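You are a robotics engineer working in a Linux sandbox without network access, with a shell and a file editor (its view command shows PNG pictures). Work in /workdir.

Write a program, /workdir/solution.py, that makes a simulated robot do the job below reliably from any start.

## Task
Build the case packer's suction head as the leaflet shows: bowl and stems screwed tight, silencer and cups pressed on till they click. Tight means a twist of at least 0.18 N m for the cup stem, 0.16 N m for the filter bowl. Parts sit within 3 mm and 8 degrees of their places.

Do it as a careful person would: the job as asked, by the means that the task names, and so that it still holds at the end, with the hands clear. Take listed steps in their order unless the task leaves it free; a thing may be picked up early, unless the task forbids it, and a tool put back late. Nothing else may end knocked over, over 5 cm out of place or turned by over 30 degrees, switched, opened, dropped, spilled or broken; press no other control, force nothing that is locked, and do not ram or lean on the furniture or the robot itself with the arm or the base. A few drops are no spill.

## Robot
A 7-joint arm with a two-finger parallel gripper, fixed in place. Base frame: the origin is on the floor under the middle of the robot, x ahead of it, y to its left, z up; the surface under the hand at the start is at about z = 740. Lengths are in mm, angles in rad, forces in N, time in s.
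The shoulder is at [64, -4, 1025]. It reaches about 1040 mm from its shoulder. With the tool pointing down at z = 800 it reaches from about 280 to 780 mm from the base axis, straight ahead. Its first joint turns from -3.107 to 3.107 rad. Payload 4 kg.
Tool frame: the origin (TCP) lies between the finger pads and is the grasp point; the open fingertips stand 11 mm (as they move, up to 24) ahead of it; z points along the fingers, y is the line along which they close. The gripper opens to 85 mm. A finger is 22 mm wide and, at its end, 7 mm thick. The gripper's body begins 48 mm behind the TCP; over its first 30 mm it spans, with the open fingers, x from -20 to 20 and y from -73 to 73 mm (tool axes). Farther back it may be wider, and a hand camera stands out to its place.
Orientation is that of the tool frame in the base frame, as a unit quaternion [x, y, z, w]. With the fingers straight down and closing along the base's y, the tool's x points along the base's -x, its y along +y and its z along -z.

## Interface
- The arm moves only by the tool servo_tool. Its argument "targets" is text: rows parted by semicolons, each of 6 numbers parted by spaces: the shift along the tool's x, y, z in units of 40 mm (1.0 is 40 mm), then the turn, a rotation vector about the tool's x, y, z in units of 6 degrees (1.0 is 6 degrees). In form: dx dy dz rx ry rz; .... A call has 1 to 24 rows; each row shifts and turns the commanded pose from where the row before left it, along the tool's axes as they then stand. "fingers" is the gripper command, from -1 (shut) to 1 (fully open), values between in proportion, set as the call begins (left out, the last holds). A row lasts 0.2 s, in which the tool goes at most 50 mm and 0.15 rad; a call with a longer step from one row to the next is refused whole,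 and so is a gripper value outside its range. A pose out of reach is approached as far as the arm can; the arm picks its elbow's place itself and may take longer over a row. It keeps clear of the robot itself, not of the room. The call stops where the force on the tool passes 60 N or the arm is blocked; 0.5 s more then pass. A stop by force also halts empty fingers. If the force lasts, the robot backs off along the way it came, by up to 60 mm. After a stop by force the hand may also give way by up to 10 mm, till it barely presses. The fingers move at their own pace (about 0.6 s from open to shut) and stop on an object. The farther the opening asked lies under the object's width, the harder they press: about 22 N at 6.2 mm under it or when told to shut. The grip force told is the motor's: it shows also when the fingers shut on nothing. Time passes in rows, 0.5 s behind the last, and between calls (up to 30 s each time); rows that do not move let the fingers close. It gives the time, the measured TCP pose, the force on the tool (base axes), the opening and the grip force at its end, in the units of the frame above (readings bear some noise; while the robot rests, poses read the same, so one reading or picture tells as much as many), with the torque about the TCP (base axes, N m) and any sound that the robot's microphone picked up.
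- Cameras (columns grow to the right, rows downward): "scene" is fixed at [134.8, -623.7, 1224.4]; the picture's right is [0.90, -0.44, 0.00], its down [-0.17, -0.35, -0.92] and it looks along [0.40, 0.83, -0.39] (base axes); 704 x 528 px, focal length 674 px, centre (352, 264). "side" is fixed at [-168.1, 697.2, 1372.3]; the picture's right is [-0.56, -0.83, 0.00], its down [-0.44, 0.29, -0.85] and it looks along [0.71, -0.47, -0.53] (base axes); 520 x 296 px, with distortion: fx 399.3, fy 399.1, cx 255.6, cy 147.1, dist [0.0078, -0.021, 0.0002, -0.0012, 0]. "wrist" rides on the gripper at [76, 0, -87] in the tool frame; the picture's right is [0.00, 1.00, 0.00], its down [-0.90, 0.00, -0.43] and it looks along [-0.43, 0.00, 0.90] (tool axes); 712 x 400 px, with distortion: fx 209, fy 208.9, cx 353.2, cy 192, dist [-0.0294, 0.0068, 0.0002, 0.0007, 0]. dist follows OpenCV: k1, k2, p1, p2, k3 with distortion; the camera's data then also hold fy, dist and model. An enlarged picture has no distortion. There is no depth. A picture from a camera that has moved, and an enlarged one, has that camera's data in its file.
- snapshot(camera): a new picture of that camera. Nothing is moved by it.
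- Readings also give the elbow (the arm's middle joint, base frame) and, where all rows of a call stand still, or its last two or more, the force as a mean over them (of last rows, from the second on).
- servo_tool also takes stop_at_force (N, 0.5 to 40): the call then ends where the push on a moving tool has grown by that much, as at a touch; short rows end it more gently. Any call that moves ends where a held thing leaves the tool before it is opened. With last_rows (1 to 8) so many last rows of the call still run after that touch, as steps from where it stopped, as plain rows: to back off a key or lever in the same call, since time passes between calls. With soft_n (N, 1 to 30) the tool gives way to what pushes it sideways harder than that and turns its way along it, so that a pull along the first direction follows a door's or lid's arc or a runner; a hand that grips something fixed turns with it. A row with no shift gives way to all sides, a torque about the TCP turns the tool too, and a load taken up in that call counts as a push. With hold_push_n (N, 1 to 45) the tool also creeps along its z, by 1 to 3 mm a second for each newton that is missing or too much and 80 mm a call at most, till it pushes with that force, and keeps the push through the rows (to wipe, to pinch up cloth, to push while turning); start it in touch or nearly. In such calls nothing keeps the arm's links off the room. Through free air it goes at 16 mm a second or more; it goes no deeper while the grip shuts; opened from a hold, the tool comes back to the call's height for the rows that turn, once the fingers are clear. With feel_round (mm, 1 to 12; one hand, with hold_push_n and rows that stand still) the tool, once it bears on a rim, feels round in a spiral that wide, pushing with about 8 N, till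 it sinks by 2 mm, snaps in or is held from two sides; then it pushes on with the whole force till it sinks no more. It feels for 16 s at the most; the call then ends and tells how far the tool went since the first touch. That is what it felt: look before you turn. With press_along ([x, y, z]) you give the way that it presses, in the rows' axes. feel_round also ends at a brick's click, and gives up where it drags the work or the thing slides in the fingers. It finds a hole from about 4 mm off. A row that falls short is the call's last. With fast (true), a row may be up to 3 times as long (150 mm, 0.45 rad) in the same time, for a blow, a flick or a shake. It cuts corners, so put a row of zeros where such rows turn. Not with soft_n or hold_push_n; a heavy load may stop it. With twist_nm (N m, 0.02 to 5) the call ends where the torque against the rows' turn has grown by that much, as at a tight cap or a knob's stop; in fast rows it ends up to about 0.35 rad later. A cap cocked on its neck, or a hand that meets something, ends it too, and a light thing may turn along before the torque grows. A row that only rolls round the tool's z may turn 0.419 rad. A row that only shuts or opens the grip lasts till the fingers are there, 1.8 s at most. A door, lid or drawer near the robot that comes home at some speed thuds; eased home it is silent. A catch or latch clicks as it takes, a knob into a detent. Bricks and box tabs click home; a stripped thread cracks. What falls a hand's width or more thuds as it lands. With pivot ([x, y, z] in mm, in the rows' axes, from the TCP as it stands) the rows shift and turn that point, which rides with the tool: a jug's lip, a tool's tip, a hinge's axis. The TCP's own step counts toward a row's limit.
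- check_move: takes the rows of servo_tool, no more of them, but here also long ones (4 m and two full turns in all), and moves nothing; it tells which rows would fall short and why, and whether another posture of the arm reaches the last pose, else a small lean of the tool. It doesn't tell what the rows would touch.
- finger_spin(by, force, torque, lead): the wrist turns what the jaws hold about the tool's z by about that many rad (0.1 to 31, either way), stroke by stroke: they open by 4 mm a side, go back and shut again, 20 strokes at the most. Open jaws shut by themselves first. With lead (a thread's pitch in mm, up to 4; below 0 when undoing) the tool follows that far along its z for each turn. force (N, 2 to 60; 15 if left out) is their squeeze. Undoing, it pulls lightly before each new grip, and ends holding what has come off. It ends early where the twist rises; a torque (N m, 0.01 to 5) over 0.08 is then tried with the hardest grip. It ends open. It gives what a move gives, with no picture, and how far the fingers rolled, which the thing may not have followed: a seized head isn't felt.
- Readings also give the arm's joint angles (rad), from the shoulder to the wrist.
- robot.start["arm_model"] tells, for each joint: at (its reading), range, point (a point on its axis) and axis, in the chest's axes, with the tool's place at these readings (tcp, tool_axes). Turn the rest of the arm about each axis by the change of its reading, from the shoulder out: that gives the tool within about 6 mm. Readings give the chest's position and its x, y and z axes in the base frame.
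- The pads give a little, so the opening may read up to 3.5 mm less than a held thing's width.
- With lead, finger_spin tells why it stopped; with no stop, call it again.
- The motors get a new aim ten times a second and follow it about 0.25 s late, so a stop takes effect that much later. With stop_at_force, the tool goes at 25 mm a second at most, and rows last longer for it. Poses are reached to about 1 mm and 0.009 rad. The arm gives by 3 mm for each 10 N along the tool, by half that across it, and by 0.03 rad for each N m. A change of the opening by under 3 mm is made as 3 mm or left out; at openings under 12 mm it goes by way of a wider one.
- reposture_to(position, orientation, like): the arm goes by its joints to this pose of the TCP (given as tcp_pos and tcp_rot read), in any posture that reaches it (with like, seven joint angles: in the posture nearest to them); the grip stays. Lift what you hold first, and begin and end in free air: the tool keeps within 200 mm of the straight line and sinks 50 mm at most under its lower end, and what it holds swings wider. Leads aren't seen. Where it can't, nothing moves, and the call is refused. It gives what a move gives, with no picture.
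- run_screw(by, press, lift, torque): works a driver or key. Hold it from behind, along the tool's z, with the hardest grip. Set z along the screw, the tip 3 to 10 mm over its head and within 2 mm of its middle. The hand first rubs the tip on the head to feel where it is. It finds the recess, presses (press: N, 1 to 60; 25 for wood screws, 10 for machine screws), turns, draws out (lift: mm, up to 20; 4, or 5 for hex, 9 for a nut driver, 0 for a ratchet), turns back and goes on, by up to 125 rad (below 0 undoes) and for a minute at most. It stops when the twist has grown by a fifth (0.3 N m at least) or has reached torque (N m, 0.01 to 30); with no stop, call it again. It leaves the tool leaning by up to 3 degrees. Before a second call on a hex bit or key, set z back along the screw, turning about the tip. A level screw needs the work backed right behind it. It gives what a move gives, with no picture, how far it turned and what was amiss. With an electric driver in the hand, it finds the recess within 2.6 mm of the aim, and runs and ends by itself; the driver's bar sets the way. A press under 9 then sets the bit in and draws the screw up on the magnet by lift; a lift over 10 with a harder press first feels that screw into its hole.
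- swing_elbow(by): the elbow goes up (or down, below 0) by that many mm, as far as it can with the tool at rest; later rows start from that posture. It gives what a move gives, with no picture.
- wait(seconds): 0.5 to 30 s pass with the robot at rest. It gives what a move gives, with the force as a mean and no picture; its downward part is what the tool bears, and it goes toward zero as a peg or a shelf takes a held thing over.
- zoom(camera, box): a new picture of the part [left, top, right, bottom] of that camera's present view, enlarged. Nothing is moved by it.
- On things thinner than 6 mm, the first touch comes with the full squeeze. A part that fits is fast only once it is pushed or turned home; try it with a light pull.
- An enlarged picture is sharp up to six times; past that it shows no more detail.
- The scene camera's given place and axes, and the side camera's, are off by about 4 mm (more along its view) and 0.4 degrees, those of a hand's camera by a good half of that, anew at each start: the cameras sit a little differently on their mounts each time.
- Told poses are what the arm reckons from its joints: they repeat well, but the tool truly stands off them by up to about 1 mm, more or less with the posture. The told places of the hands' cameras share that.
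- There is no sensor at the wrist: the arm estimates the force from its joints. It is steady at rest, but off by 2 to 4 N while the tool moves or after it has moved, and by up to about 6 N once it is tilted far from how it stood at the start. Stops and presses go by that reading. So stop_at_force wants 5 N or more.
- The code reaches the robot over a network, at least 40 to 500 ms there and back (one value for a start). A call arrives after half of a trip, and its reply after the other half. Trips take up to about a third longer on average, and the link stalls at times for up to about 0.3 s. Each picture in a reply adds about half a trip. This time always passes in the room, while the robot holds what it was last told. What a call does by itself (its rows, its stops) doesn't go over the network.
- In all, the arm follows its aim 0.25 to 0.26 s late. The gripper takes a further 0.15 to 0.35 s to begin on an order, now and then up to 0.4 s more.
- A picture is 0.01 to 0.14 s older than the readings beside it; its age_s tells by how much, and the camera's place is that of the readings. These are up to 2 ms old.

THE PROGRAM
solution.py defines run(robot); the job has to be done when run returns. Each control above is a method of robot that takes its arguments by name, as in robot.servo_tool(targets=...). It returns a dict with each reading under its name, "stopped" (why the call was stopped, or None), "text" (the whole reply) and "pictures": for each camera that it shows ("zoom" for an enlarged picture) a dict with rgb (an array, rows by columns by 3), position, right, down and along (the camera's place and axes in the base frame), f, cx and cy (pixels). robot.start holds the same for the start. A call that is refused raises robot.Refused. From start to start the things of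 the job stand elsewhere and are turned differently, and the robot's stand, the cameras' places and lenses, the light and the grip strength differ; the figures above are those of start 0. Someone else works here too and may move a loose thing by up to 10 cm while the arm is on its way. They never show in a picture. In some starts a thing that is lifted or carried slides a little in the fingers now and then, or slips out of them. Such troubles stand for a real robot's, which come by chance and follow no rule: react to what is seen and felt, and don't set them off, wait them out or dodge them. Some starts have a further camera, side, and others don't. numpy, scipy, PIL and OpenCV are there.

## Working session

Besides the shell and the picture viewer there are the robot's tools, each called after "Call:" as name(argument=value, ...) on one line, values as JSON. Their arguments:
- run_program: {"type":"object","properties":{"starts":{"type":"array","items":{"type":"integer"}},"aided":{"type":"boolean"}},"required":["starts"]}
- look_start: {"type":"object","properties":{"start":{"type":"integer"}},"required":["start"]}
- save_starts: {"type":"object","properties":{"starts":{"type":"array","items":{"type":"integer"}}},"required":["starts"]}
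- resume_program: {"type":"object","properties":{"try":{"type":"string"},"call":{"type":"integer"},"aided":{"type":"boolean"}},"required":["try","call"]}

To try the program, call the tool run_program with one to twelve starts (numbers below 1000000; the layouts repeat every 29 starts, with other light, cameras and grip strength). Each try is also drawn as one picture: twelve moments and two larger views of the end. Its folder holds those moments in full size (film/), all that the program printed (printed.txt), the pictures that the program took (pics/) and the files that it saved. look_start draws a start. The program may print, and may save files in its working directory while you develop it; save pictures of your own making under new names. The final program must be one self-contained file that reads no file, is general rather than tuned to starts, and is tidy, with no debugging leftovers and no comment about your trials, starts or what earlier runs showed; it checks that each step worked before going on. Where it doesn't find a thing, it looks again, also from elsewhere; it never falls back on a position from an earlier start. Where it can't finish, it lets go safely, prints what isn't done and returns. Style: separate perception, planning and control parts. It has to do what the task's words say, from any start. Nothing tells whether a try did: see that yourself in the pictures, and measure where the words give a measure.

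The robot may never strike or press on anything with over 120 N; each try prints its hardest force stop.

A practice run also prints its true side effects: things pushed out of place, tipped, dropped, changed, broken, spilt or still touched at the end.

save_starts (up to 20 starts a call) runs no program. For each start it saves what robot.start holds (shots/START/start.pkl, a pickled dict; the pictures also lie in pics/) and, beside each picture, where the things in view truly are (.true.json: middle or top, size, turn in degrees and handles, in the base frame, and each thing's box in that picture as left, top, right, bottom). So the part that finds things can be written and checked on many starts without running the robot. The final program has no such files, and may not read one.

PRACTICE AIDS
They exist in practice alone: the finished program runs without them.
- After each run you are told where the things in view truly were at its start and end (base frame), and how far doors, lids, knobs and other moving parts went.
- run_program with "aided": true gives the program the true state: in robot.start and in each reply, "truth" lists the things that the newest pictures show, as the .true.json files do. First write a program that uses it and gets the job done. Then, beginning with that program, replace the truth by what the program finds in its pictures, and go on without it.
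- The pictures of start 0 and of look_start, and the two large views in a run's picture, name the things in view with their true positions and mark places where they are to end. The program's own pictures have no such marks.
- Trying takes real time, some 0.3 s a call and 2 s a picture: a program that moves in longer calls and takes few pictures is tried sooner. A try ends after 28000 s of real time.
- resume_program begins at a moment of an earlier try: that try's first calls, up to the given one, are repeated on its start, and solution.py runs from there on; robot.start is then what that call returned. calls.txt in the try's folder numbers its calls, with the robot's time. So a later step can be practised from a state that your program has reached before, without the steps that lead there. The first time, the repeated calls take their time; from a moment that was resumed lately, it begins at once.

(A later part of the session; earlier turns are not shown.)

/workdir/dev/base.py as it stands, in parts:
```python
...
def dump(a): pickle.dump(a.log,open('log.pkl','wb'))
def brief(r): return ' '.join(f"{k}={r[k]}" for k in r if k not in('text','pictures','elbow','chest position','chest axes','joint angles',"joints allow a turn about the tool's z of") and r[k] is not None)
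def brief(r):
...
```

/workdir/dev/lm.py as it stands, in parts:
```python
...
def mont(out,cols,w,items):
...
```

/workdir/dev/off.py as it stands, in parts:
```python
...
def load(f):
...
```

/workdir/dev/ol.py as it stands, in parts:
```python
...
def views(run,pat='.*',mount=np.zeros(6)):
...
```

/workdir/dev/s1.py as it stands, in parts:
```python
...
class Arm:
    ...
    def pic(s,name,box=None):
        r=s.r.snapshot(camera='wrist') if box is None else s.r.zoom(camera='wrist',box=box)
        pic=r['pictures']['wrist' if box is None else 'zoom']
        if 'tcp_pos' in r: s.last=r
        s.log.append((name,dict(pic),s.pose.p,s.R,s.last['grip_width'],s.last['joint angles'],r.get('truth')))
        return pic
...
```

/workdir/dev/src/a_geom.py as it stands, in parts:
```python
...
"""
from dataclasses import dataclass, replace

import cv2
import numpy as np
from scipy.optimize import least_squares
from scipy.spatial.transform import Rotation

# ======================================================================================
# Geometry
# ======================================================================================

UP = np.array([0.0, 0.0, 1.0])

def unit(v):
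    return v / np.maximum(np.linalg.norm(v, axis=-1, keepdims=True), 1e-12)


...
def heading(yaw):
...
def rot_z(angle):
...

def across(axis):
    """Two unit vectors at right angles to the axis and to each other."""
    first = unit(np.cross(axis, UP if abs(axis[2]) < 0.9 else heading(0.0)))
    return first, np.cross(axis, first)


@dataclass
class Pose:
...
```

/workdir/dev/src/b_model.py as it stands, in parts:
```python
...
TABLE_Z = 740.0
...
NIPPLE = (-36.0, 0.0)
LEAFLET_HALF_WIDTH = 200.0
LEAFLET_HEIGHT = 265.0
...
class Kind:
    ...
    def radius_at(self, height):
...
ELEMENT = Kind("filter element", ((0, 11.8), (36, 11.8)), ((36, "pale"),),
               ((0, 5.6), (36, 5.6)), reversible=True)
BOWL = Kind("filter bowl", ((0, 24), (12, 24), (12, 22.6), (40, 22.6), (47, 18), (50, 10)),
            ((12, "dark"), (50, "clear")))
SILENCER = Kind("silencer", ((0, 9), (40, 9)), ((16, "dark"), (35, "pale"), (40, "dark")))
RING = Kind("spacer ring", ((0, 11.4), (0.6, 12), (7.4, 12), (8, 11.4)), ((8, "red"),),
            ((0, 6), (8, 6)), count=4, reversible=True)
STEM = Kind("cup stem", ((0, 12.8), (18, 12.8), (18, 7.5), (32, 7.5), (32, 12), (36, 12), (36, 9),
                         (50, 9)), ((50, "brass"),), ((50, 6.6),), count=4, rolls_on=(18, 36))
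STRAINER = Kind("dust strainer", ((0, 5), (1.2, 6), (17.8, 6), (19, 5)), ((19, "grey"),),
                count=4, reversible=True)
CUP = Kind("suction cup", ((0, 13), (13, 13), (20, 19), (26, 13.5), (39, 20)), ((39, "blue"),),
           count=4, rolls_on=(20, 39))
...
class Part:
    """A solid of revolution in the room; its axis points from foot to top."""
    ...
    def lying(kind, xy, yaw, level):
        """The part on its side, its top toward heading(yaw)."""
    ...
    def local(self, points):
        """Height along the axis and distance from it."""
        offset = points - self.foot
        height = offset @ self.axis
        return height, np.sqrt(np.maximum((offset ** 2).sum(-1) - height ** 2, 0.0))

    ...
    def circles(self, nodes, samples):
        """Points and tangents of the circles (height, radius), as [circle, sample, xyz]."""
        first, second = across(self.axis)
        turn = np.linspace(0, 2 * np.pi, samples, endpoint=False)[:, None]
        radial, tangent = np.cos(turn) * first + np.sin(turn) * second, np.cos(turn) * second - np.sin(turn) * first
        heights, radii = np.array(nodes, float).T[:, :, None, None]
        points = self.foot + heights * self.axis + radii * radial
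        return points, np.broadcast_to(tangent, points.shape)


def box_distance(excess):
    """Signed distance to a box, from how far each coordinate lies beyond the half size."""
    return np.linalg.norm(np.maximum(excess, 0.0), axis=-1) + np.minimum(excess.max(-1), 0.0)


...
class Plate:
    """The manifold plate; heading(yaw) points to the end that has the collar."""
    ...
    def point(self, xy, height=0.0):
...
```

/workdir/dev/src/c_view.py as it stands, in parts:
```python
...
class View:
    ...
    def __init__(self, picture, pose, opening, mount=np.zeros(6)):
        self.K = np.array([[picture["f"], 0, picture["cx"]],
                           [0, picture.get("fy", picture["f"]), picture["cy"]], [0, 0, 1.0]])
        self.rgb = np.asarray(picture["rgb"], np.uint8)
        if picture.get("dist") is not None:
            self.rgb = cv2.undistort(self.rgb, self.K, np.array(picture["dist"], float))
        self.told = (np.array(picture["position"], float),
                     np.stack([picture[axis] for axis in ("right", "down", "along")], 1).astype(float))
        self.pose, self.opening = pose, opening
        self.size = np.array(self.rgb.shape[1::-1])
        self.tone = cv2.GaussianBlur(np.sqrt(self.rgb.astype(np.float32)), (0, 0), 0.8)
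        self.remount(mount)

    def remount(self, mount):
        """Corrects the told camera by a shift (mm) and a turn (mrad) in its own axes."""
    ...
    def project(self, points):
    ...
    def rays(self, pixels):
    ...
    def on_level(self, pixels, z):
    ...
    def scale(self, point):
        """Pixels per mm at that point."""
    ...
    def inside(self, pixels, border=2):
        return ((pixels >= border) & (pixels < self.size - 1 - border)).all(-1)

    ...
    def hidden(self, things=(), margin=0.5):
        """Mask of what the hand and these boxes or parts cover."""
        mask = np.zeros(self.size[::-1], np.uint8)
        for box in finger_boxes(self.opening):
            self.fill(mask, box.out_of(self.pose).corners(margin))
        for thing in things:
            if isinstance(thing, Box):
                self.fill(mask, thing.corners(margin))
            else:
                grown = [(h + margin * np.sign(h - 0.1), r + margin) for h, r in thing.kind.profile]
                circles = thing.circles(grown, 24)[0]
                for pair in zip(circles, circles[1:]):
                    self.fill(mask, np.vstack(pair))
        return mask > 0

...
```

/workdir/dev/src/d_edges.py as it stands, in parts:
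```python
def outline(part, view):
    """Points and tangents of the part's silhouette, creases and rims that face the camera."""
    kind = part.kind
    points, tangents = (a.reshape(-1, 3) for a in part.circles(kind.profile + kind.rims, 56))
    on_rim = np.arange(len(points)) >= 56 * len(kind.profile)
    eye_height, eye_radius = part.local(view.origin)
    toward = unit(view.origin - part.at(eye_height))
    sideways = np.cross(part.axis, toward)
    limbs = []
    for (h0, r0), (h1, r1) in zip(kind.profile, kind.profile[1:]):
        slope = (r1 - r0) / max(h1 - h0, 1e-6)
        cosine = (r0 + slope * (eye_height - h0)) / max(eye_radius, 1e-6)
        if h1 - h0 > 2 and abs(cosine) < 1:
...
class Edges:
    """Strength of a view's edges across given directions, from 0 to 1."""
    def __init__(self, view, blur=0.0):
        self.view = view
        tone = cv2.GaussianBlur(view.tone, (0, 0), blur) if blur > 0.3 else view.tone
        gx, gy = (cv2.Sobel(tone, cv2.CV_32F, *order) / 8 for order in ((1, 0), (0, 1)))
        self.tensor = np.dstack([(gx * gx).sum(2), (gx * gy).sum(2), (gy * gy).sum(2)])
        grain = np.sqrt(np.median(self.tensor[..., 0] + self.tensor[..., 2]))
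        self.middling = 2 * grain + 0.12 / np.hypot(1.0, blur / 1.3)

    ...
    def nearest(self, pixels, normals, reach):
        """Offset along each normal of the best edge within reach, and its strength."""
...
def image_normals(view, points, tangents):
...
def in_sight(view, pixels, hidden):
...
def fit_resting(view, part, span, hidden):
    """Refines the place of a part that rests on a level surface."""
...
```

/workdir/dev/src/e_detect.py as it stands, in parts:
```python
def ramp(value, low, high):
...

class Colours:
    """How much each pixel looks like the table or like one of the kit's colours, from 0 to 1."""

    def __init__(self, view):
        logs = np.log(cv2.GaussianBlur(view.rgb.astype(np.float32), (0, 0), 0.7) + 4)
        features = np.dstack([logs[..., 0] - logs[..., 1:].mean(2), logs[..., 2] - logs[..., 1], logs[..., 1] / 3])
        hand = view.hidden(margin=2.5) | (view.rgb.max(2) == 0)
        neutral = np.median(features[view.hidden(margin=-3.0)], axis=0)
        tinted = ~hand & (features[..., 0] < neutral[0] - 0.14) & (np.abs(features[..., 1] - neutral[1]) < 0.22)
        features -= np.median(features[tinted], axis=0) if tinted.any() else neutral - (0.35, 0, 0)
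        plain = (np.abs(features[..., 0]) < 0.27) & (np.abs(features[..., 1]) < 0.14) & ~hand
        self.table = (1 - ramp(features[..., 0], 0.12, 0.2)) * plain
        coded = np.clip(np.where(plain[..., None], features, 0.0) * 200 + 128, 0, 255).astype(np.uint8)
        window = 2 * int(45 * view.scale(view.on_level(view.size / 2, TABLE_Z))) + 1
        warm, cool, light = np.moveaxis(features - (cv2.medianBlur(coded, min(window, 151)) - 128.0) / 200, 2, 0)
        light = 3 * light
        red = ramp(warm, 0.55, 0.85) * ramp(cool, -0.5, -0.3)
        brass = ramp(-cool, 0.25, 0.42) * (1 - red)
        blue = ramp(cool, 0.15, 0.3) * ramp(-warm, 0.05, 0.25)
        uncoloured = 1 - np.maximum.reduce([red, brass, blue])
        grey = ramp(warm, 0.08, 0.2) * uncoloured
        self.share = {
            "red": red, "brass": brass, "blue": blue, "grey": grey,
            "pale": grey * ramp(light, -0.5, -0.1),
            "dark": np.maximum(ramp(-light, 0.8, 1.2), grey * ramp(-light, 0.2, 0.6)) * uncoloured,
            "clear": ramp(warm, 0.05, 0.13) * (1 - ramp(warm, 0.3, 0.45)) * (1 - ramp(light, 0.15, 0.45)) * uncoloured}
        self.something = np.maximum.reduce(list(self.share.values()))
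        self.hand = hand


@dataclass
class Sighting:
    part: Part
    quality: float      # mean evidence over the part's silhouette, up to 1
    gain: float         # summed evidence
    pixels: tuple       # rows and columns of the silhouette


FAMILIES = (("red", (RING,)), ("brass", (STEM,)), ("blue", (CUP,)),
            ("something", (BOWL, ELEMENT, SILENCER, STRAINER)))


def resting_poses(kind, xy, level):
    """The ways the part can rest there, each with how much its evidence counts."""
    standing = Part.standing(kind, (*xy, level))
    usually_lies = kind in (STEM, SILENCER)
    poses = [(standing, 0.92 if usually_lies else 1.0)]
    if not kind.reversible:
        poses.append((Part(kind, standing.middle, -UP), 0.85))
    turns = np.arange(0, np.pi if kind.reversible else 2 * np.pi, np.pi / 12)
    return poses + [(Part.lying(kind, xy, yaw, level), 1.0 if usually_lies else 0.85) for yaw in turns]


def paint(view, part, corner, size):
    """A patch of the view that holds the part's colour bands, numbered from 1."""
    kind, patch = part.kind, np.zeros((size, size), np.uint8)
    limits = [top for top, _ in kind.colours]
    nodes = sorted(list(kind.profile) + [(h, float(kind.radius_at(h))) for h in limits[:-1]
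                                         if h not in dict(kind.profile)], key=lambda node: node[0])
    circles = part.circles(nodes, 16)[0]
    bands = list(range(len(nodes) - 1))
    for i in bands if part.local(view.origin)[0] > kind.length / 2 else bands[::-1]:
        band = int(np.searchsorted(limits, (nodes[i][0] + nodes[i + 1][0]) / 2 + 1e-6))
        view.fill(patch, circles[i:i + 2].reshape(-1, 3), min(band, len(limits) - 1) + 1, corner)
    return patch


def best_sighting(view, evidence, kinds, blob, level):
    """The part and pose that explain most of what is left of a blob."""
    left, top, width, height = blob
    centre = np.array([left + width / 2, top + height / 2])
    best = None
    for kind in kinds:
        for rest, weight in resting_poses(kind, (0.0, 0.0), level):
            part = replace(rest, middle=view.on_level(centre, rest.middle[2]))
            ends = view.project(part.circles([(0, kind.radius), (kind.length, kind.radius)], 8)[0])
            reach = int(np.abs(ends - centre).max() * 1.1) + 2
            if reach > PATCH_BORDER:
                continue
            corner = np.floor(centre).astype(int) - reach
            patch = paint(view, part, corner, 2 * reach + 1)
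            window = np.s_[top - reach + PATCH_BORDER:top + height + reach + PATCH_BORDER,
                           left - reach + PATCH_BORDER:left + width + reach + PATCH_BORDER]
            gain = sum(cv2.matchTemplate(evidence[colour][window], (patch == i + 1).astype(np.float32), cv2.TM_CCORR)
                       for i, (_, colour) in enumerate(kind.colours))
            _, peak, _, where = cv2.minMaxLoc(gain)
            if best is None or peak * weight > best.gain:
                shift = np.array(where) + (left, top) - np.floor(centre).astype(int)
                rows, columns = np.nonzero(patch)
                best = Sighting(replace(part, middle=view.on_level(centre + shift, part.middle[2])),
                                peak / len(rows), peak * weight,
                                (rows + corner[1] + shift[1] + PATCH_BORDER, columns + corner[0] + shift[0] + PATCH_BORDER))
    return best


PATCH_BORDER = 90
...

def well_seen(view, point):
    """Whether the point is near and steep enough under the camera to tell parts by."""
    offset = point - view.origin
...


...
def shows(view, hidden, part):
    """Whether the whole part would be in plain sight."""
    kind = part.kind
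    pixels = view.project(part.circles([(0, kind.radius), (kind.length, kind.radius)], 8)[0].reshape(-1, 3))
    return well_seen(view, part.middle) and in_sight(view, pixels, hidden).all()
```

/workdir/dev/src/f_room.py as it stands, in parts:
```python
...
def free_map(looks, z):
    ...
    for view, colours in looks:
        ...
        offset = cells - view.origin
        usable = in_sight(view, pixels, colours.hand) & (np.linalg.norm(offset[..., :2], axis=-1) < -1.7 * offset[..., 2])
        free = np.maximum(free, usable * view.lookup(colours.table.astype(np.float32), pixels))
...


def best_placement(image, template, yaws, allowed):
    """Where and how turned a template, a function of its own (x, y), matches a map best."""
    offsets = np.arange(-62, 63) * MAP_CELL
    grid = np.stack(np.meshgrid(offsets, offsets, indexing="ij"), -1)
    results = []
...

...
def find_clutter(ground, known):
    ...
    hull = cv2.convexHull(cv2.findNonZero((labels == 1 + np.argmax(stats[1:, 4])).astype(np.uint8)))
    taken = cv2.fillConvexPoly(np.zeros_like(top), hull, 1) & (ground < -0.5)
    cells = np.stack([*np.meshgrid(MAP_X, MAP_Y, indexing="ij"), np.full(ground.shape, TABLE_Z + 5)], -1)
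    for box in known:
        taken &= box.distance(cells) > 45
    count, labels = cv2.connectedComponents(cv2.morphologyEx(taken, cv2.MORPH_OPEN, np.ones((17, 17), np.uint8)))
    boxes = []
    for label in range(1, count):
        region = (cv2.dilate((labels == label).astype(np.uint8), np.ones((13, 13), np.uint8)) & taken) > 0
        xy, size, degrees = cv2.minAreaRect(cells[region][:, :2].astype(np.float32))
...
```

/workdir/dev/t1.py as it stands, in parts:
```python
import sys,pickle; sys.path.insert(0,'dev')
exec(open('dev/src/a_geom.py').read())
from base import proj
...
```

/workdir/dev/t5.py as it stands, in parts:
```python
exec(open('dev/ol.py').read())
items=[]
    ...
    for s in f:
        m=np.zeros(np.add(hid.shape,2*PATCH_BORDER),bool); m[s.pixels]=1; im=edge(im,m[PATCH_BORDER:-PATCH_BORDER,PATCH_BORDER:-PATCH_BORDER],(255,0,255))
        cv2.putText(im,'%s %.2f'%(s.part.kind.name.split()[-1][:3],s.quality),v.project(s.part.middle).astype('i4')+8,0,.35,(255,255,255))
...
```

View /tmp/a.png

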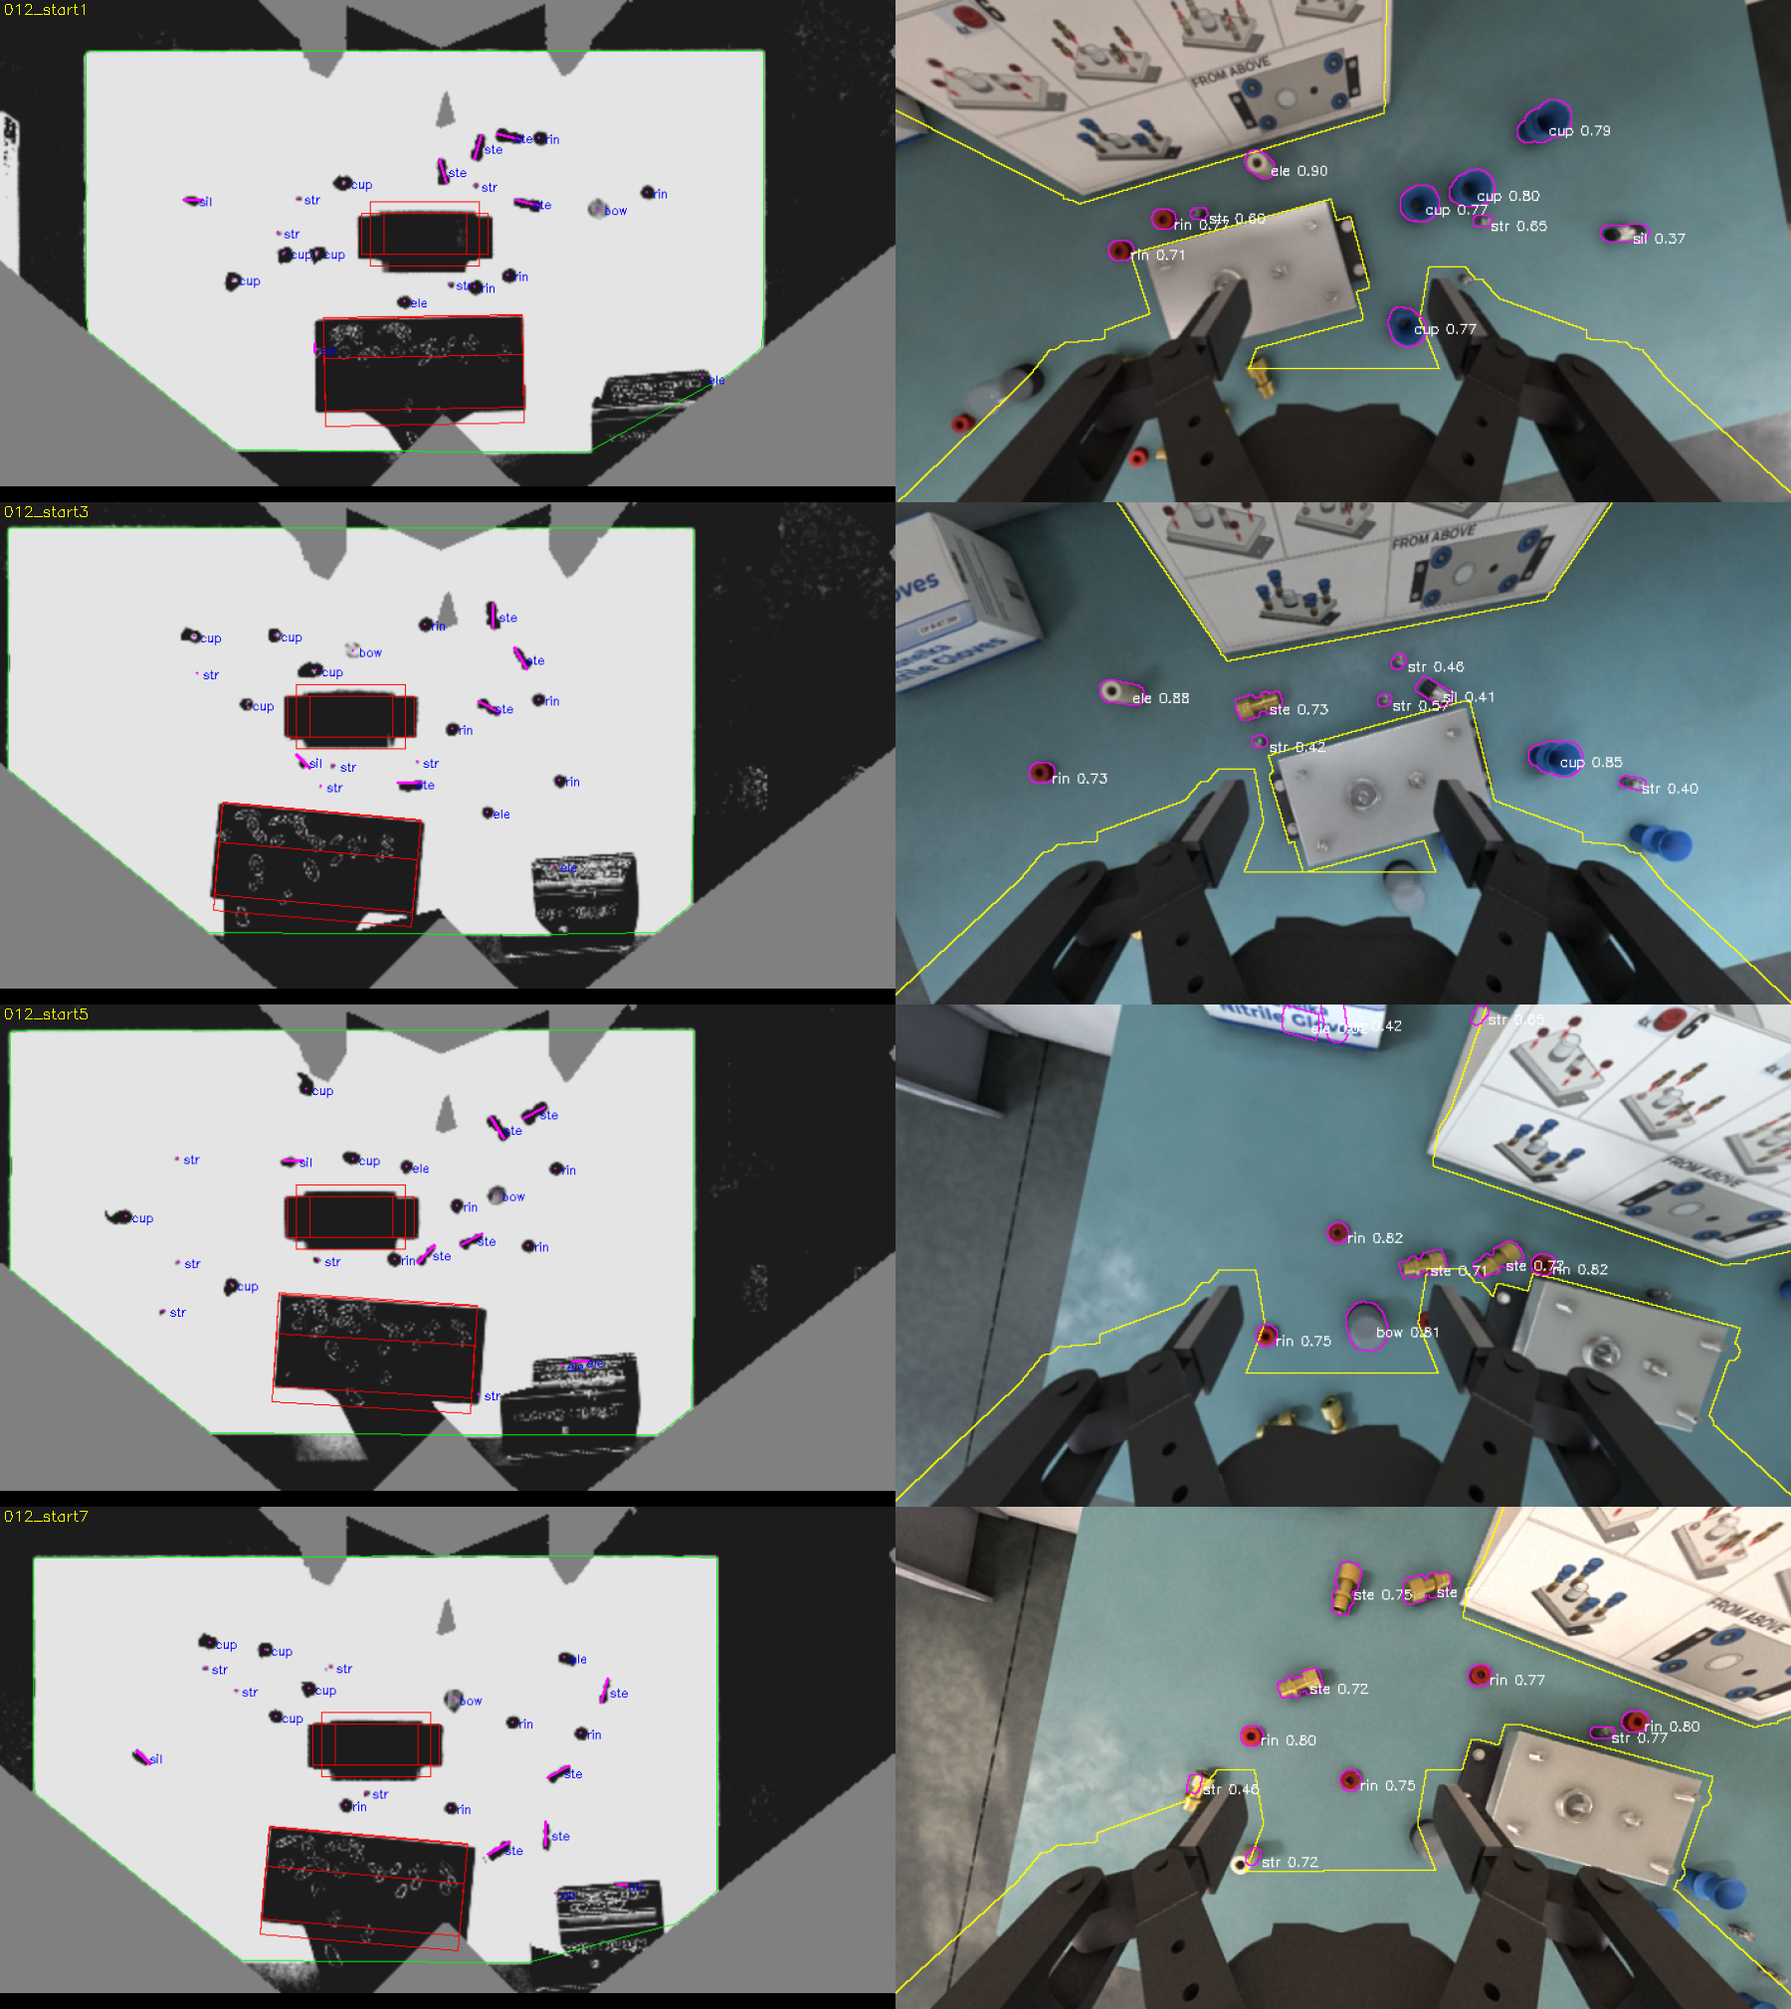

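```bash
cd /workdir; python3 - <<'EOF'
import re
def sub(f,a,b,n=1):
    s=open(f).read(); assert a in s,(f,a); open(f,'w').write(s.replace(a,b))
sub('dev/src/b_model.py','LEAFLET_HALF_WIDTH = 200.0','LEAFLET_HALF_WIDTH = 210.0')
sub('dev/src/a_geom.py','''def across(axis):
    """Two unit vectors at right angles to the axis and to each other."""
    first = unit(np.cross(axis, UP if abs(axis[2]) < 0.9 else heading(0.0)))
    return first, np.cross(axis, first)
''','''def across(axis):
    """Two unit vectors, as rows, at right angles to the axis and to each other."""
    x, y, z = axis
    yaw = np.arctan2(y, x)
    cos, sin = np.cos(yaw), np.sin(yaw)
    return np.array([[sin, -cos, 0.0], [z * cos, z * sin, -np.hypot(x, y)]])
''')
sub('dev/src/b_model.py','''        first, second = across(self.axis)
        turn = np.linspace(0, 2 * np.pi, samples, endpoint=False)[:, None]
        radial, tangent = np.cos(turn) * first + np.sin(turn) * second, np.cos(turn) * second - np.sin(turn) * first
        heights, radii = np.array(nodes, float).T[:, :, None, None]
        points = self.foot + heights * self.axis + radii * radial
        return points, np.broadcast_to(tangent, points.shape)
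''','''        heights, radii = np.array(nodes, float).T[:, :, None, None]
        return self.foot + heights * self.axis + radii * (unit_circle(samples) @ across(self.axis))
''')
sub('dev/src/b_model.py','"""Points and tangents of the circles','"""Points of the circles')
sub('dev/src/a_geom.py','@dataclass\nclass Pose','''@lru_cache(maxsize=None)
def unit_circle(samples):
    turn = np.linspace(0, 2 * np.pi, samples, endpoint=False)
    return np.stack([np.cos(turn), np.sin(turn)], 1)


@dataclass
class Pose''')
sub('dev/src/a_geom.py','from dataclasses import dataclass, replace\n','from dataclasses import dataclass, replace\nfrom functools import lru_cache\n')
sub('dev/src/c_view.py','thing.circles(grown, 24)[0]','thing.circles(grown, 24)')
sub('dev/src/d_edges.py','''    points, tangents = (a.reshape(-1, 3) for a in part.circles(kind.profile + kind.rims, 56))
''','''    points = part.circles(kind.profile + kind.rims, 56).reshape(-1, 3)
    tangents = unit(np.cross(part.axis, points - part.middle))
''')
s=open('dev/src/e_detect.py').read()
a=s.index('@dataclass\nclass Sighting'); b=s.index('def well_seen')
s=s[:a]+'''@dataclass
class Sighting:
    part: Part
    quality: float      # mean evidence over the part's silhouette, up to 1
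    gain: float         # summed evidence
    patch: np.ndarray   # the silhouette
    window: tuple       # where the patch lies in the padded picture


FAMILIES = (("red", (RING,)), ("brass", (STEM,)), ("blue", (CUP,)),
            ("something", (BOWL, ELEMENT, SILENCER, STRAINER)))
PADDING = 100


@lru_cache(maxsize=None)
def templates(kind):
    """The ways a part can rest at level 0: the part, how much its evidence counts, its colour bands."""
    standing = Part.standing(kind, np.zeros(3))
    usually_lies = kind in (STEM, SILENCER)
    poses = [(standing, 0.92 if usually_lies else 1.0)]
    if not kind.reversible:
        poses.append((Part(kind, standing.middle, -UP), 0.85))
    poses += [(Part.lying(kind, (0.0, 0.0), yaw, 0.0), 1.0 if usually_lies else 0.85)
              for yaw in np.arange(0, np.pi if kind.reversible else 2 * np.pi, np.pi / 9)]
    limits = [top for top, _ in kind.colours]
    nodes = sorted(list(kind.profile) + [(h, float(kind.radius_at(h))) for h in limits[:-1]
                                         if h not in dict(kind.profile)], key=lambda node: node[0])
    slices = [(i, 1 + int(np.searchsorted(limits, (nodes[i][0] + nodes[i + 1][0]) / 2)))
              for i in range(len(nodes) - 1) if nodes[i + 1][0] > nodes[i][0]]
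    return [(part, weight, part.circles(nodes, 14) - part.middle, slices) for part, weight in poses]


def best_sighting(view, evidence, kinds, blob, level):
    """The part and pose that explain most of what is left of a blob."""
    left, top, width, height = blob
    centre = np.array([left + width // 2, top + height // 2])
    ray, best = view.rays(centre), None
    for kind in kinds:
        for rest, weight, circles, slices in templates(kind):
            z = level + rest.middle[2]
            pixels = view.project(view.origin + ray * (z - view.origin[2]) / ray[2] + circles) - centre
            reach = int(np.abs(pixels).max()) + 5
            if reach > PADDING:
                continue
            pixels = ((pixels + reach) * 16).astype(np.int32)
            patch = np.zeros((2 * reach + 1,) * 2, np.uint8)
            for i, band in slices if rest.axis @ ray < 0 else slices[::-1]:
                cv2.fillConvexPoly(patch, cv2.convexHull(pixels[i:i + 2].reshape(-1, 2)), band, cv2.LINE_8, 4)
            row, column = top - reach + PADDING, left - reach + PADDING
            window = np.s_[row:row + height + 2 * reach, column:column + width + 2 * reach]
            gain = sum(cv2.matchTemplate(evidence[colour][window], (patch == i + 1).astype(np.float32), cv2.TM_CCORR)
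                       for i, (_, colour) in enumerate(kind.colours))
            _, peak, _, (du, dv) = cv2.minMaxLoc(gain)
            if best is None or peak * weight > best.gain:
                best = Sighting(replace(rest, middle=view.on_level((left + du, top + dv), z)),
                                peak / np.count_nonzero(patch), peak * weight, patch > 0,
                                np.s_[row + dv:row + dv + len(patch), column + du:column + du + len(patch)])
    return best


def detect(view, colours, hidden, level=TABLE_Z):
    """The parts that a wide view shows at rest on that level, outside the hidden pixels."""
    def padded(image, value):
        return np.pad(image.astype(np.float32), PADDING, constant_values=value)

    blind, unexplained = padded(hidden, 1.0), padded(np.where(hidden, 0.0, colours.something), 0.0)
    evidence = {name: padded(np.where(hidden, -0.1, 1.3 * share + 0.7 * colours.something - 1), -0.1)
                for name, share in colours.share.items()}
    left_over, found = unexplained[PADDING:-PADDING, PADDING:-PADDING], []
    for family, kinds in FAMILIES:
        share = colours.share.get(family, colours.something)
        _, labels, stats, _ = cv2.connectedComponentsWithStats((np.minimum(share, left_over) > 0.5).astype(np.uint8))
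        for label, (left, top, width, height, _) in enumerate(stats[1:], 1):
            spot = view.on_level((left + width / 2, top + height / 2), level)
            box = np.s_[top:top + height, left:left + width]
            for _ in range(4 if well_seen(view, spot) else 0):
                area = np.count_nonzero((labels[box] == label) & (left_over[box] > 0.5)) / view.scale(spot) ** 2
                likely = [kind for kind in kinds if 1.2 * kind.radius ** 2 < area < 14000]
                sighting = best_sighting(view, evidence, likely, (left, top, width, height), level)
                if sighting is None or sighting.quality < 0.25:
                    break
                near, around = (cv2.dilate(sighting.patch.view(np.uint8), np.ones((size, size), np.uint8)) > 0
                                for size in (5, 9))
                stands_out = family != "something" or unexplained[sighting.window][around & ~near].mean() < 0.4
                if stands_out and blind[sighting.window][sighting.patch].mean() < 0.3:
                    found.append(sighting)
                unexplained[sighting.window][near] = 0.0
                for image in evidence.values():
                    image[sighting.window][near] = np.minimum(image[sighting.window][near], -0.1)
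    return found


'''+s[b:]
s=s.replace("kind.radius)], 8)[0].reshape","kind.radius)], 8).reshape")
open('dev/src/e_detect.py','w').write(s)
sub('dev/src/f_room.py','''    taken = cv2.fillConvexPoly(np.zeros_like(top), hull, 1) & (ground < -0.5)
''','''    taken = cv2.morphologyEx((ground < 0.5).astype(np.uint8), cv2.MORPH_CLOSE, np.ones((5, 5), np.uint8))
    taken &= cv2.fillConvexPoly(np.zeros_like(top), hull, 1) & (ground != 0)
''')
sub('dev/src/f_room.py','np.ones((17, 17)','np.ones((19, 19)')
sub('dev/src/f_room.py','offsets = np.arange(-62, 63)','offsets = np.arange(-64, 65)')
sub('dev/t5.py',"'s\\d+'","r's\\d+'")
sub('dev/t5.py',"m=np.zeros(np.add(hid.shape,2*PATCH_BORDER),bool); m[s.pixels]=1;","m=np.zeros(np.add(hid.shape,2*PADDING),bool); m[s.window]=s.patch;")
sub('dev/t5.py',"PATCH_BORDER","PADDING")
EOF
python3 -m cProfile -s tottime dev/t5.py 012_start1 012_start3 012_start5 012_start7 | head -40
```

```text
012_start1 Plate(xy=array([640., -48.]), yaw=np.float64(1.5707963267948966)) [(array([921.98, -58.08, 746.  ]), array([110., 214.,   6.])), (array([991.38, 382.11, 790.  ]), array([66.82, 95.81, 50.  ]))] 18.7
23.1 {'filter element': 3, 'filter bowl': 1, 'silencer': 1, 'spacer ring': 4, 'cup stem': 4, 'dust strainer': 4, 'suction cup': 4}
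  odd filter element [934.31 525.03 758.  ] [0. 0. 1.]
  odd filter element [933.95 495.33 758.  ] [0. 0. 1.]
012_start3 Plate(xy=array([ 600., -200.]), yaw=np.float64(1.5707963267948966)) [(array([ 905.58, -269.59,  746.  ]), array([110., 214.,   6.])), (array([966.21, 281.81, 790.  ]), array([ 87.8 , 112.77,  50.  ]))] 8.4
15.2 {'filter element': 1, 'filter bowl': 0, 'silencer': 1, 'spacer ring': 4, 'cup stem': 4, 'dust strainer': 5, 'suction cup': 4}
  odd dust strainer [ 467.16 -199.66  746.  ] [-0.5   0.87  0.  ]
012_start5 Plate(xy=array([ 596., -200.]), yaw=np.float64(1.5707963267948966)) [(array([ 877.79, -142.72,  746.  ]), array([110., 214.,   6.])), (array([960., 250., 790.]), array([147.,  89.,  50.]))] 6.6
14.2 {'filter element': 1, 'filter bowl': 1, 'silencer': 1, 'spacer ring': 4, 'cup stem': 4, 'dust strainer': 4, 'suction cup': 4}
012_start7 Plate(xy=array([ 648., -148.]), yaw=np.float64(1.5707963267948966)) [(array([ 945.58, -165.59,  746.  ]), array([110., 214.,   6.])), (array([1003.69,  321.43,  790.  ]), array([ 75.44, 125.23,  50.  ]))] 6.6
20.4 {'filter element': 1, 'filter bowl': 1, 'silencer': 1, 'spacer ring': 4, 'cup stem': 4, 'dust strainer': 4, 'suction cup': 4}
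         1284739 function calls (1268427 primitive calls) in 114.976 seconds

   Ordered by: internal time

   ncalls  tottime  percall  cumtime  percall filename:lineno(function)
    25020   63.917    0.003   63.917    0.003 {matchTemplate}
      512   15.571    0.030   15.571    0.030 {filter2D}
    16771   10.604    0.001   10.604    0.001 {method 'reduce' of 'numpy.ufunc' objects}
     2304    3.756    0.002    3.756    0.002 _methods.py:98(_clip)
       32    2.450    0.077   19.854    0.620 e_detect.py:8(__init__)
      416    2.041    0.005    5.771    0.014 e_detect.py:1(ramp)
      756    1.787    0.002   70.719    0.094 e_detect.py:67(best_sighting)
    16007    1.775    0.000    1.775    0.000 c_view.py:27(project)
    13997    1.005    0.000   66.034    0.005 {built-in method builtins.sum}
       32    0.964    0.030   72.399    2.262 e_detect.py:95(detect)
       32    0.889    0.028    0.889    0.028 {medianBlur}
        4    0.846    0.211    0.846    0.211 {built-in method _pickle.load}
    38640    0.822    0.000   64.958    0.002 e_detect.py:85(<genexpr>)
    45007    0.673    0.000    0.673    0.000 {method 'astype' of 'numpy.ndarray' objects}
    13620    0.454    0.000    0.454    0.000 {minMaxLoc}
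    41948    0.313    0.000    0.313    0.000 {convexHull}
       32    0.312    0.010    0.814    0.025 c_view.py:9(__init__)
     5516    0.299    0.000    0.299    0.000 {Rodrigues}
        8    0.293    0.037   16.291    2.036 f_room.py:18(best_placement)
       64    0.277    0.004    0.277    0.004 {GaussianBlur}
     5390    0.268    0.000    0.586    0.000 _linalg.py:2623(norm)
     3291    0.249    0.000    0.343    0.000 c_view.py:31(rays)
    41920    0.241    0.000    0.241    0.000 {fillConvexPoly}
        8    0.232    0.029    1.818    0.227 f_room.py:5(free_map)
```

```bash
cd /workdir; cat > /tmp/b.py <<'EOF'
import cv2,numpy as np,time,os
print(cv2.__version__,cv2.getNumThreads(),os.cpu_count())
a=np.random.rand(600,900).astype('f4'); k=np.random.rand(41,41).astype('f4')
for n in(2,1,0):
    cv2.setNumThreads(n); t=time.time()
    for i in range(500): cv2.matchTemplate(a[:60,:63],k,cv2.TM_CCORR)
    print(n,(time.time()-t)/500)
t=time.time()
for i in range(50): np.clip((a-1)/2,0,1)
print((time.time()-t)/50)
EOF
python3 /tmp/b.py; uptime; cat > dev/t6.py <<'EOF'
exec(open('dev/ol.py').read())
cv2.setNumThreads(1)
items=[]
for run,xy in(('012_start3',(467,-190)),('012_start1',(587,306)),('012_start5',(549,96)),('012_start7',(545,10))):
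  for v in views(run,r's\d+'):
    p=Part.standing(BOWL,(*xy,740)); 
    if not well_seen(v,p.middle) or not shows(v,v.hidden(),p): continue
    c=Colours(v); u=v.project(p.middle).astype(int); w=np.s_[max(u[1]-30,0):u[1]+30,max(u[0]-30,0):u[0]+30]
    g=lambda x:np.repeat((x[w]*255).astype('u1')[...,None],3,2)
    items+=[(v.name,cv2.resize(i,(180,180),interpolation=0)) for i in(v.rgb[w],g(c.share['clear']),g(c.share['dark']),g(c.share['grey']))]
mont('/tmp/a.png',8,180,items)
EOF
python3 dev/t6.py
```

```text
4.12.0 2 2
2 0.003541260242462158
1 0.0027831315994262694
0 0.0026647381782531738
0.0011414623260498048
 03:14:02 up  1:13,  0 users,  load average: 0.91, 0.75, 0.39
```

View /tmp/a.png

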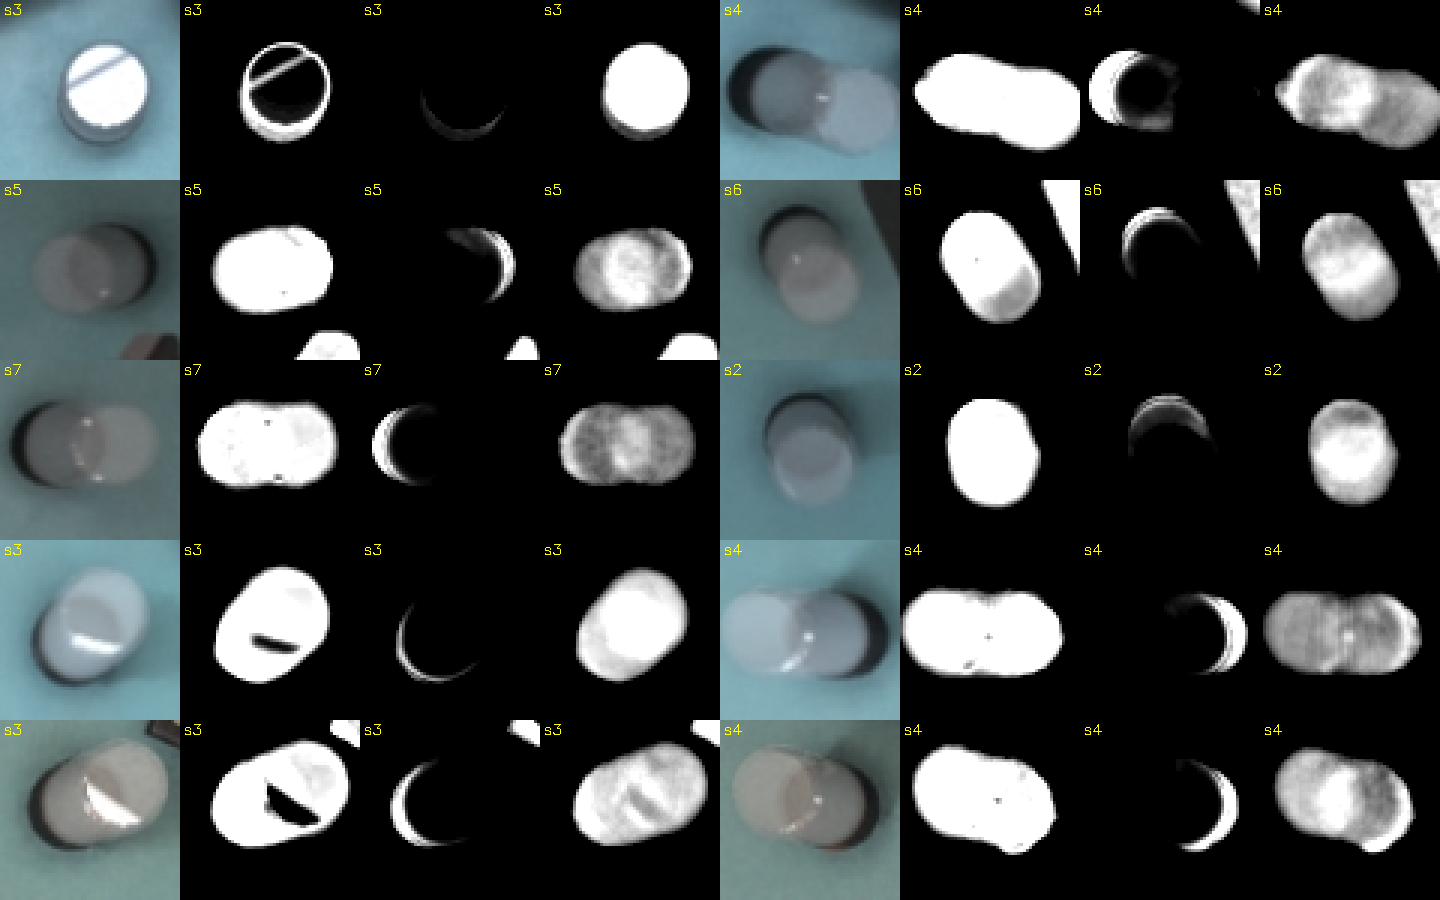

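```bash
cd /workdir; cat > dev/sub.py <<'EOF'
import glob
def path(f): return glob.glob(f'/workdir/dev/src/{f}*.py')[0]
def sub(f,a,b):
    f=path(f); s=open(f).read(); assert a in s,(f,a); open(f,'w').write(s.replace(a,b))
def between(f,a,b,new):
    f=path(f); s=open(f).read(); i=s.index(a); j=s.index(b,i) if b else len(s); open(f,'w').write(s[:i]+new+s[j:])
EOF
python3 - <<'EOF'
import sys; sys.path.insert(0,'dev'); from sub import *
import pickle,numpy as np
print(np.ptp([pickle.load(open(f'shots/{i}/start.pkl','rb'))['chest position'] for i in range(20)],axis=0), {pickle.load(open(f'shots/{i}/start.pkl','rb'))['pictures']['wrist']['rgb'].shape+(pickle.load(open(f'shots/{i}/start.pkl','rb'))['pictures']['wrist']['f'],) for i in range(20)})
sub('a','from scipy.spatial.transform import Rotation\n','from scipy.spatial.transform import Rotation\n\ncv2.setNumThreads(1)\ncv2.ipp.setUseIPP(False)\n')
sub('a','''def unit(v):
    return v / np.maximum(np.linalg.norm(v, axis=-1, keepdims=True), 1e-12)
''','''def dot(a, b):
    return np.einsum("...i,...i->...", a, b)


def norm(v):
    return np.sqrt(dot(v, v))


def unit(v):
    return v / np.maximum(norm(v), 1e-12)[..., None]
''')
sub('b','(offset ** 2).sum(-1)','dot(offset, offset)')
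sub('b','np.linalg.norm(np.maximum(excess, 0.0), axis=-1) + np.minimum(excess.max(-1), 0.0)','norm(np.maximum(excess, 0.0)) + np.minimum(np.maximum.reduce(np.moveaxis(excess, -1, 0).copy()), 0.0)')
sub('c','''        return ((pixels >= border) & (pixels < self.size - 1 - border)).all(-1)''','''        within = (pixels >= border) & (pixels < self.size - 1 - border)
        return within[..., 0] & within[..., 1]''')
sub('d','(gx * gx).sum(2), (gx * gy).sum(2), (gy * gy).sum(2)','dot(gx, gx), dot(gx, gy), dot(gy, gy)')
sub('d','np.median(self.tensor[..., 0] + self.tensor[..., 2])','np.median(self.tensor[::3, ::3, 0] + self.tensor[::3, ::3, 2])')
between('e','        logs = np.log','        red = ramp','''        r, g, b = cv2.split(np.log(cv2.GaussianBlur(view.rgb.astype(np.float32), (0, 0), 0.7) + 4))
        warm, cool, light = r - (g + b) / 2, b - g, g
        hand, fingers = view.hidden(margin=2.5) | ~view.valid, view.hidden(margin=-3.0) & view.valid
        neutral = np.median(warm[fingers]), np.median(cool[fingers])
        tinted = ~hand & (warm < neutral[0] - 0.14) & (np.abs(cool - neutral[1]) < 0.22)
        warm, cool, light = (x - np.median(x[tinted] if tinted.any() else x) for x in (warm, cool, light))
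        plain = (np.abs(warm) < 0.27) & (np.abs(cool) < 0.14) & ~hand
        self.table = (1 - ramp(warm, 0.12, 0.2)) * plain
        window = min(2 * int(45 * view.scale(view.on_level(view.size / 2, TABLE_Z))) + 1, 151)
        warm, cool, light = (x - local_median(x * plain, gain, window)
                             for x, gain in ((warm, 200), (cool, 200), (light, 70)))
''')
sub('e','class Colours:','''def local_median(image, gain, window):
    coded = np.clip(image * gain + 128.5, 0, 255).astype(np.uint8)
    return (cv2.medianBlur(coded, window).astype(np.float32) - 128) / gain


class Colours:''')
sub('e',' * (1 - ramp(light, 0.15, 0.45)) * uncoloured}',' * (1 - 0.4 * ramp(light, 0.2, 0.5)) * uncoloured}')
sub('e','(1 - ramp(warm, 0.3, 0.45))','(1 - ramp(warm, 0.35, 0.55))')
sub('c','''        if picture.get("dist") is not None:
            self.rgb = cv2.undistort(self.rgb, self.K, np.array(picture["dist"], float))
''','''        self.valid = np.ones(self.rgb.shape[:2], bool)
        if picture.get("dist") is not None:
            self.rgb, covered = (cv2.undistort(image, self.K, np.array(picture["dist"], float))
                                 for image in (self.rgb, 255 * self.valid.view(np.uint8)))
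            self.valid = covered == 255
''')
sub('f','(np.linalg.norm(offset[..., :2], axis=-1) <','(norm(offset[..., :2]) <')
sub('f','''    taken &= cv2.fillConvexPoly(np.zeros_like(top), hull, 1) & (ground != 0)
''','''    over_table = cv2.dilate(cv2.fillConvexPoly(np.zeros_like(top), hull, 1), np.ones((19, 19), np.uint8))
    taken &= over_table & (ground != 0)
''')
sub('f','''    count, labels = cv2.connectedComponents(cv2.morphologyEx(taken, cv2.MORPH_OPEN, np.ones((19, 19), np.uint8)))''','''    bulk = cv2.morphologyEx(taken, cv2.MORPH_OPEN, np.ones((19, 19), np.uint8), borderValue=0)
    count, labels = cv2.connectedComponents(bulk)''')
sub('f','np.ones((13, 13), np.uint8)) & taken','np.ones((17, 17), np.uint8)) & taken')
for f in 'bef':
    p=path(f); s=open(p).read().replace('np.linalg.norm(','norm('); open(p,'w').write(s)
EOF
cat >> dev/src/f_room.py <<'EOF'
def plate_outline(plate, view, fittings):
    """Points and tangents of the fittings and of the plate's edges that stand against the table."""
    pieces = [outline(fitting, view)[:2] for fitting in fittings]
    eye = rot_z(-plate.yaw) @ (view.origin - plate.point((0.0, 0.0)))
    for axis in (0, 1):
        for side in (-1, 1):
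            if side * eye[axis] < PLATE_HALF[axis]:
                edge = np.full((70, 3), -0.6)
                edge[:, axis] = side * PLATE_HALF[axis]
                edge[:, 1 - axis] = np.linspace(-1, 1, 70) * (PLATE_HALF[1 - axis] - 4)
                pieces.append((plate.point((0.0, 0.0)) + edge @ rot_z(plate.yaw).T,
                               np.tile(rot_z(plate.yaw)[:, 1 - axis], (70, 1))))
    return (np.vstack(column) for column in zip(*pieces))


def adjust_plate(views, plate, fittings, reaches, mount=None, covered=()):
    """Fits the plate to the edges in the views and, if a mount is given, the camera's mount too.

    Returns the plate, the mount and the share of the plate's outline that lies on edges.
    """
    edges = [Edges(view) for view in views]
    hidden = [view.hidden(covered, 2.5) for view in views]
    state = np.r_[np.zeros(3), np.zeros(6) if mount is None else mount]
    stiffness = np.r_[0.05, 0.05, 0.05, np.full(6, 0.1 if mount is not None else 1e3)]
    base = plate.point((0.0, 0.0))

    def placed(points, x):
        return base + np.array([x[0], x[1], 0.0]) + (points - base) @ rot_z(x[2] / 100).T

    def current(x):
        if mount is not None:
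            for view in views:
                view.remount(x[3:])
        return Plate(plate.xy + x[:2], plate.yaw + x[2] / 100)

    def misses(x):
        current(x)
        return np.concatenate([dot(view.project(placed(points, x)) - targets, normals) * weights
                               for view, points, targets, normals, weights in marks])

    for reach in reaches:
        now, marks = current(state), []
        bare = [f for f in now.fittings if f.kind in fittings and reach < 2.5]
        for view, finder, mask in zip(views, edges, hidden):
            points, tangents = plate_outline(now, view, bare)
            pixels, normals = image_normals(view, points, tangents)
            keep = in_sight(view, pixels, mask)
            if keep.sum() >= 20:
                scale = view.scale(points[keep].mean(0))
                offsets, strength = finder.nearest(pixels[keep], normals[keep], max(reach * scale, 1.5))
                unmoved = base + (points[keep] - now.point((0.0, 0.0))) @ rot_z(state[2] / 100)
                marks.append((view, unmoved, pixels[keep] + offsets[:, None] * normals[keep], normals[keep],
                              (0.01 + strength ** 2) / scale))
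        if not marks:
            return plate, mount, 0.0
        state = least_squares(lambda x: np.r_[misses(x), stiffness * x], state, loss="soft_l1", f_scale=0.1).x
    weights = np.concatenate([mark[4] * mark[0].scale(base) for mark in marks])
    return current(state), state[3:], np.mean((weights > 0.16) & (np.abs(misses(state)) < 0.5 * weights))


def collar_end_first(views, plate):
    """The plate turned so that its collar is where the views show one."""
    def match(candidate):
        collar = Part.standing(COLLAR, candidate.point(POST))
        return sum(fit_resting(view, collar, 2.0, view.hidden()).match for view in views)

    return max((plate, Plate(plate.xy, plate.yaw + np.pi)), key=match)


EOF
python3 dev/t5.py 012_start1 012_start3 012_start5 012_start7
```

```text
[0.3 0.3 0.3] {(400, 712, 3, 209.0)}
012_start1 Plate(xy=array([640., -48.]), yaw=np.float64(1.5707963267948966)) [(array([921.98, -58.08, 746.  ]), array([110., 214.,   6.])), (array([996.77, 370.09, 790.  ]), array([ 78.78, 167.1 ,  50.  ]))] 5.3
4.4 {'filter element': 1, 'filter bowl': 1, 'silencer': 1, 'spacer ring': 4, 'cup stem': 4, 'dust strainer': 4, 'suction cup': 4}
012_start3 Plate(xy=array([ 600., -200.]), yaw=np.float64(1.5707963267948966)) [(array([ 905.58, -269.59,  746.  ]), array([110., 214.,   6.])), (array([986.33, 283.31, 790.  ]), array([106.46, 136.95,  50.  ]))] 4.0
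2.0 {'filter element': 1, 'filter bowl': 1, 'silencer': 1, 'spacer ring': 4, 'cup stem': 4, 'dust strainer': 4, 'suction cup': 4}
012_start5 Plate(xy=array([ 596., -200.]), yaw=np.float64(1.5707963267948966)) [(array([ 877.79, -142.72,  746.  ]), array([110., 214.,   6.])), (array([978., 250., 790.]), array([175., 107.,  50.]))] 2.9
2.0 {'filter element': 1, 'filter bowl': 1, 'silencer': 1, 'spacer ring': 4, 'cup stem': 4, 'dust strainer': 4, 'suction cup': 4}
012_start7 Plate(xy=array([ 648., -148.]), yaw=np.float64(1.5707963267948966)) [(array([ 945.58, -165.59,  746.  ]), array([110., 214.,   6.])), (array([1013.92,  312.74,  790.  ]), array([ 94.68, 142.03,  50.  ]))] 2.7
2.9 {'filter element': 1, 'filter bowl': 1, 'silencer': 1, 'spacer ring': 4, 'cup stem': 4, 'dust strainer': 4, 'suction cup': 4}
```

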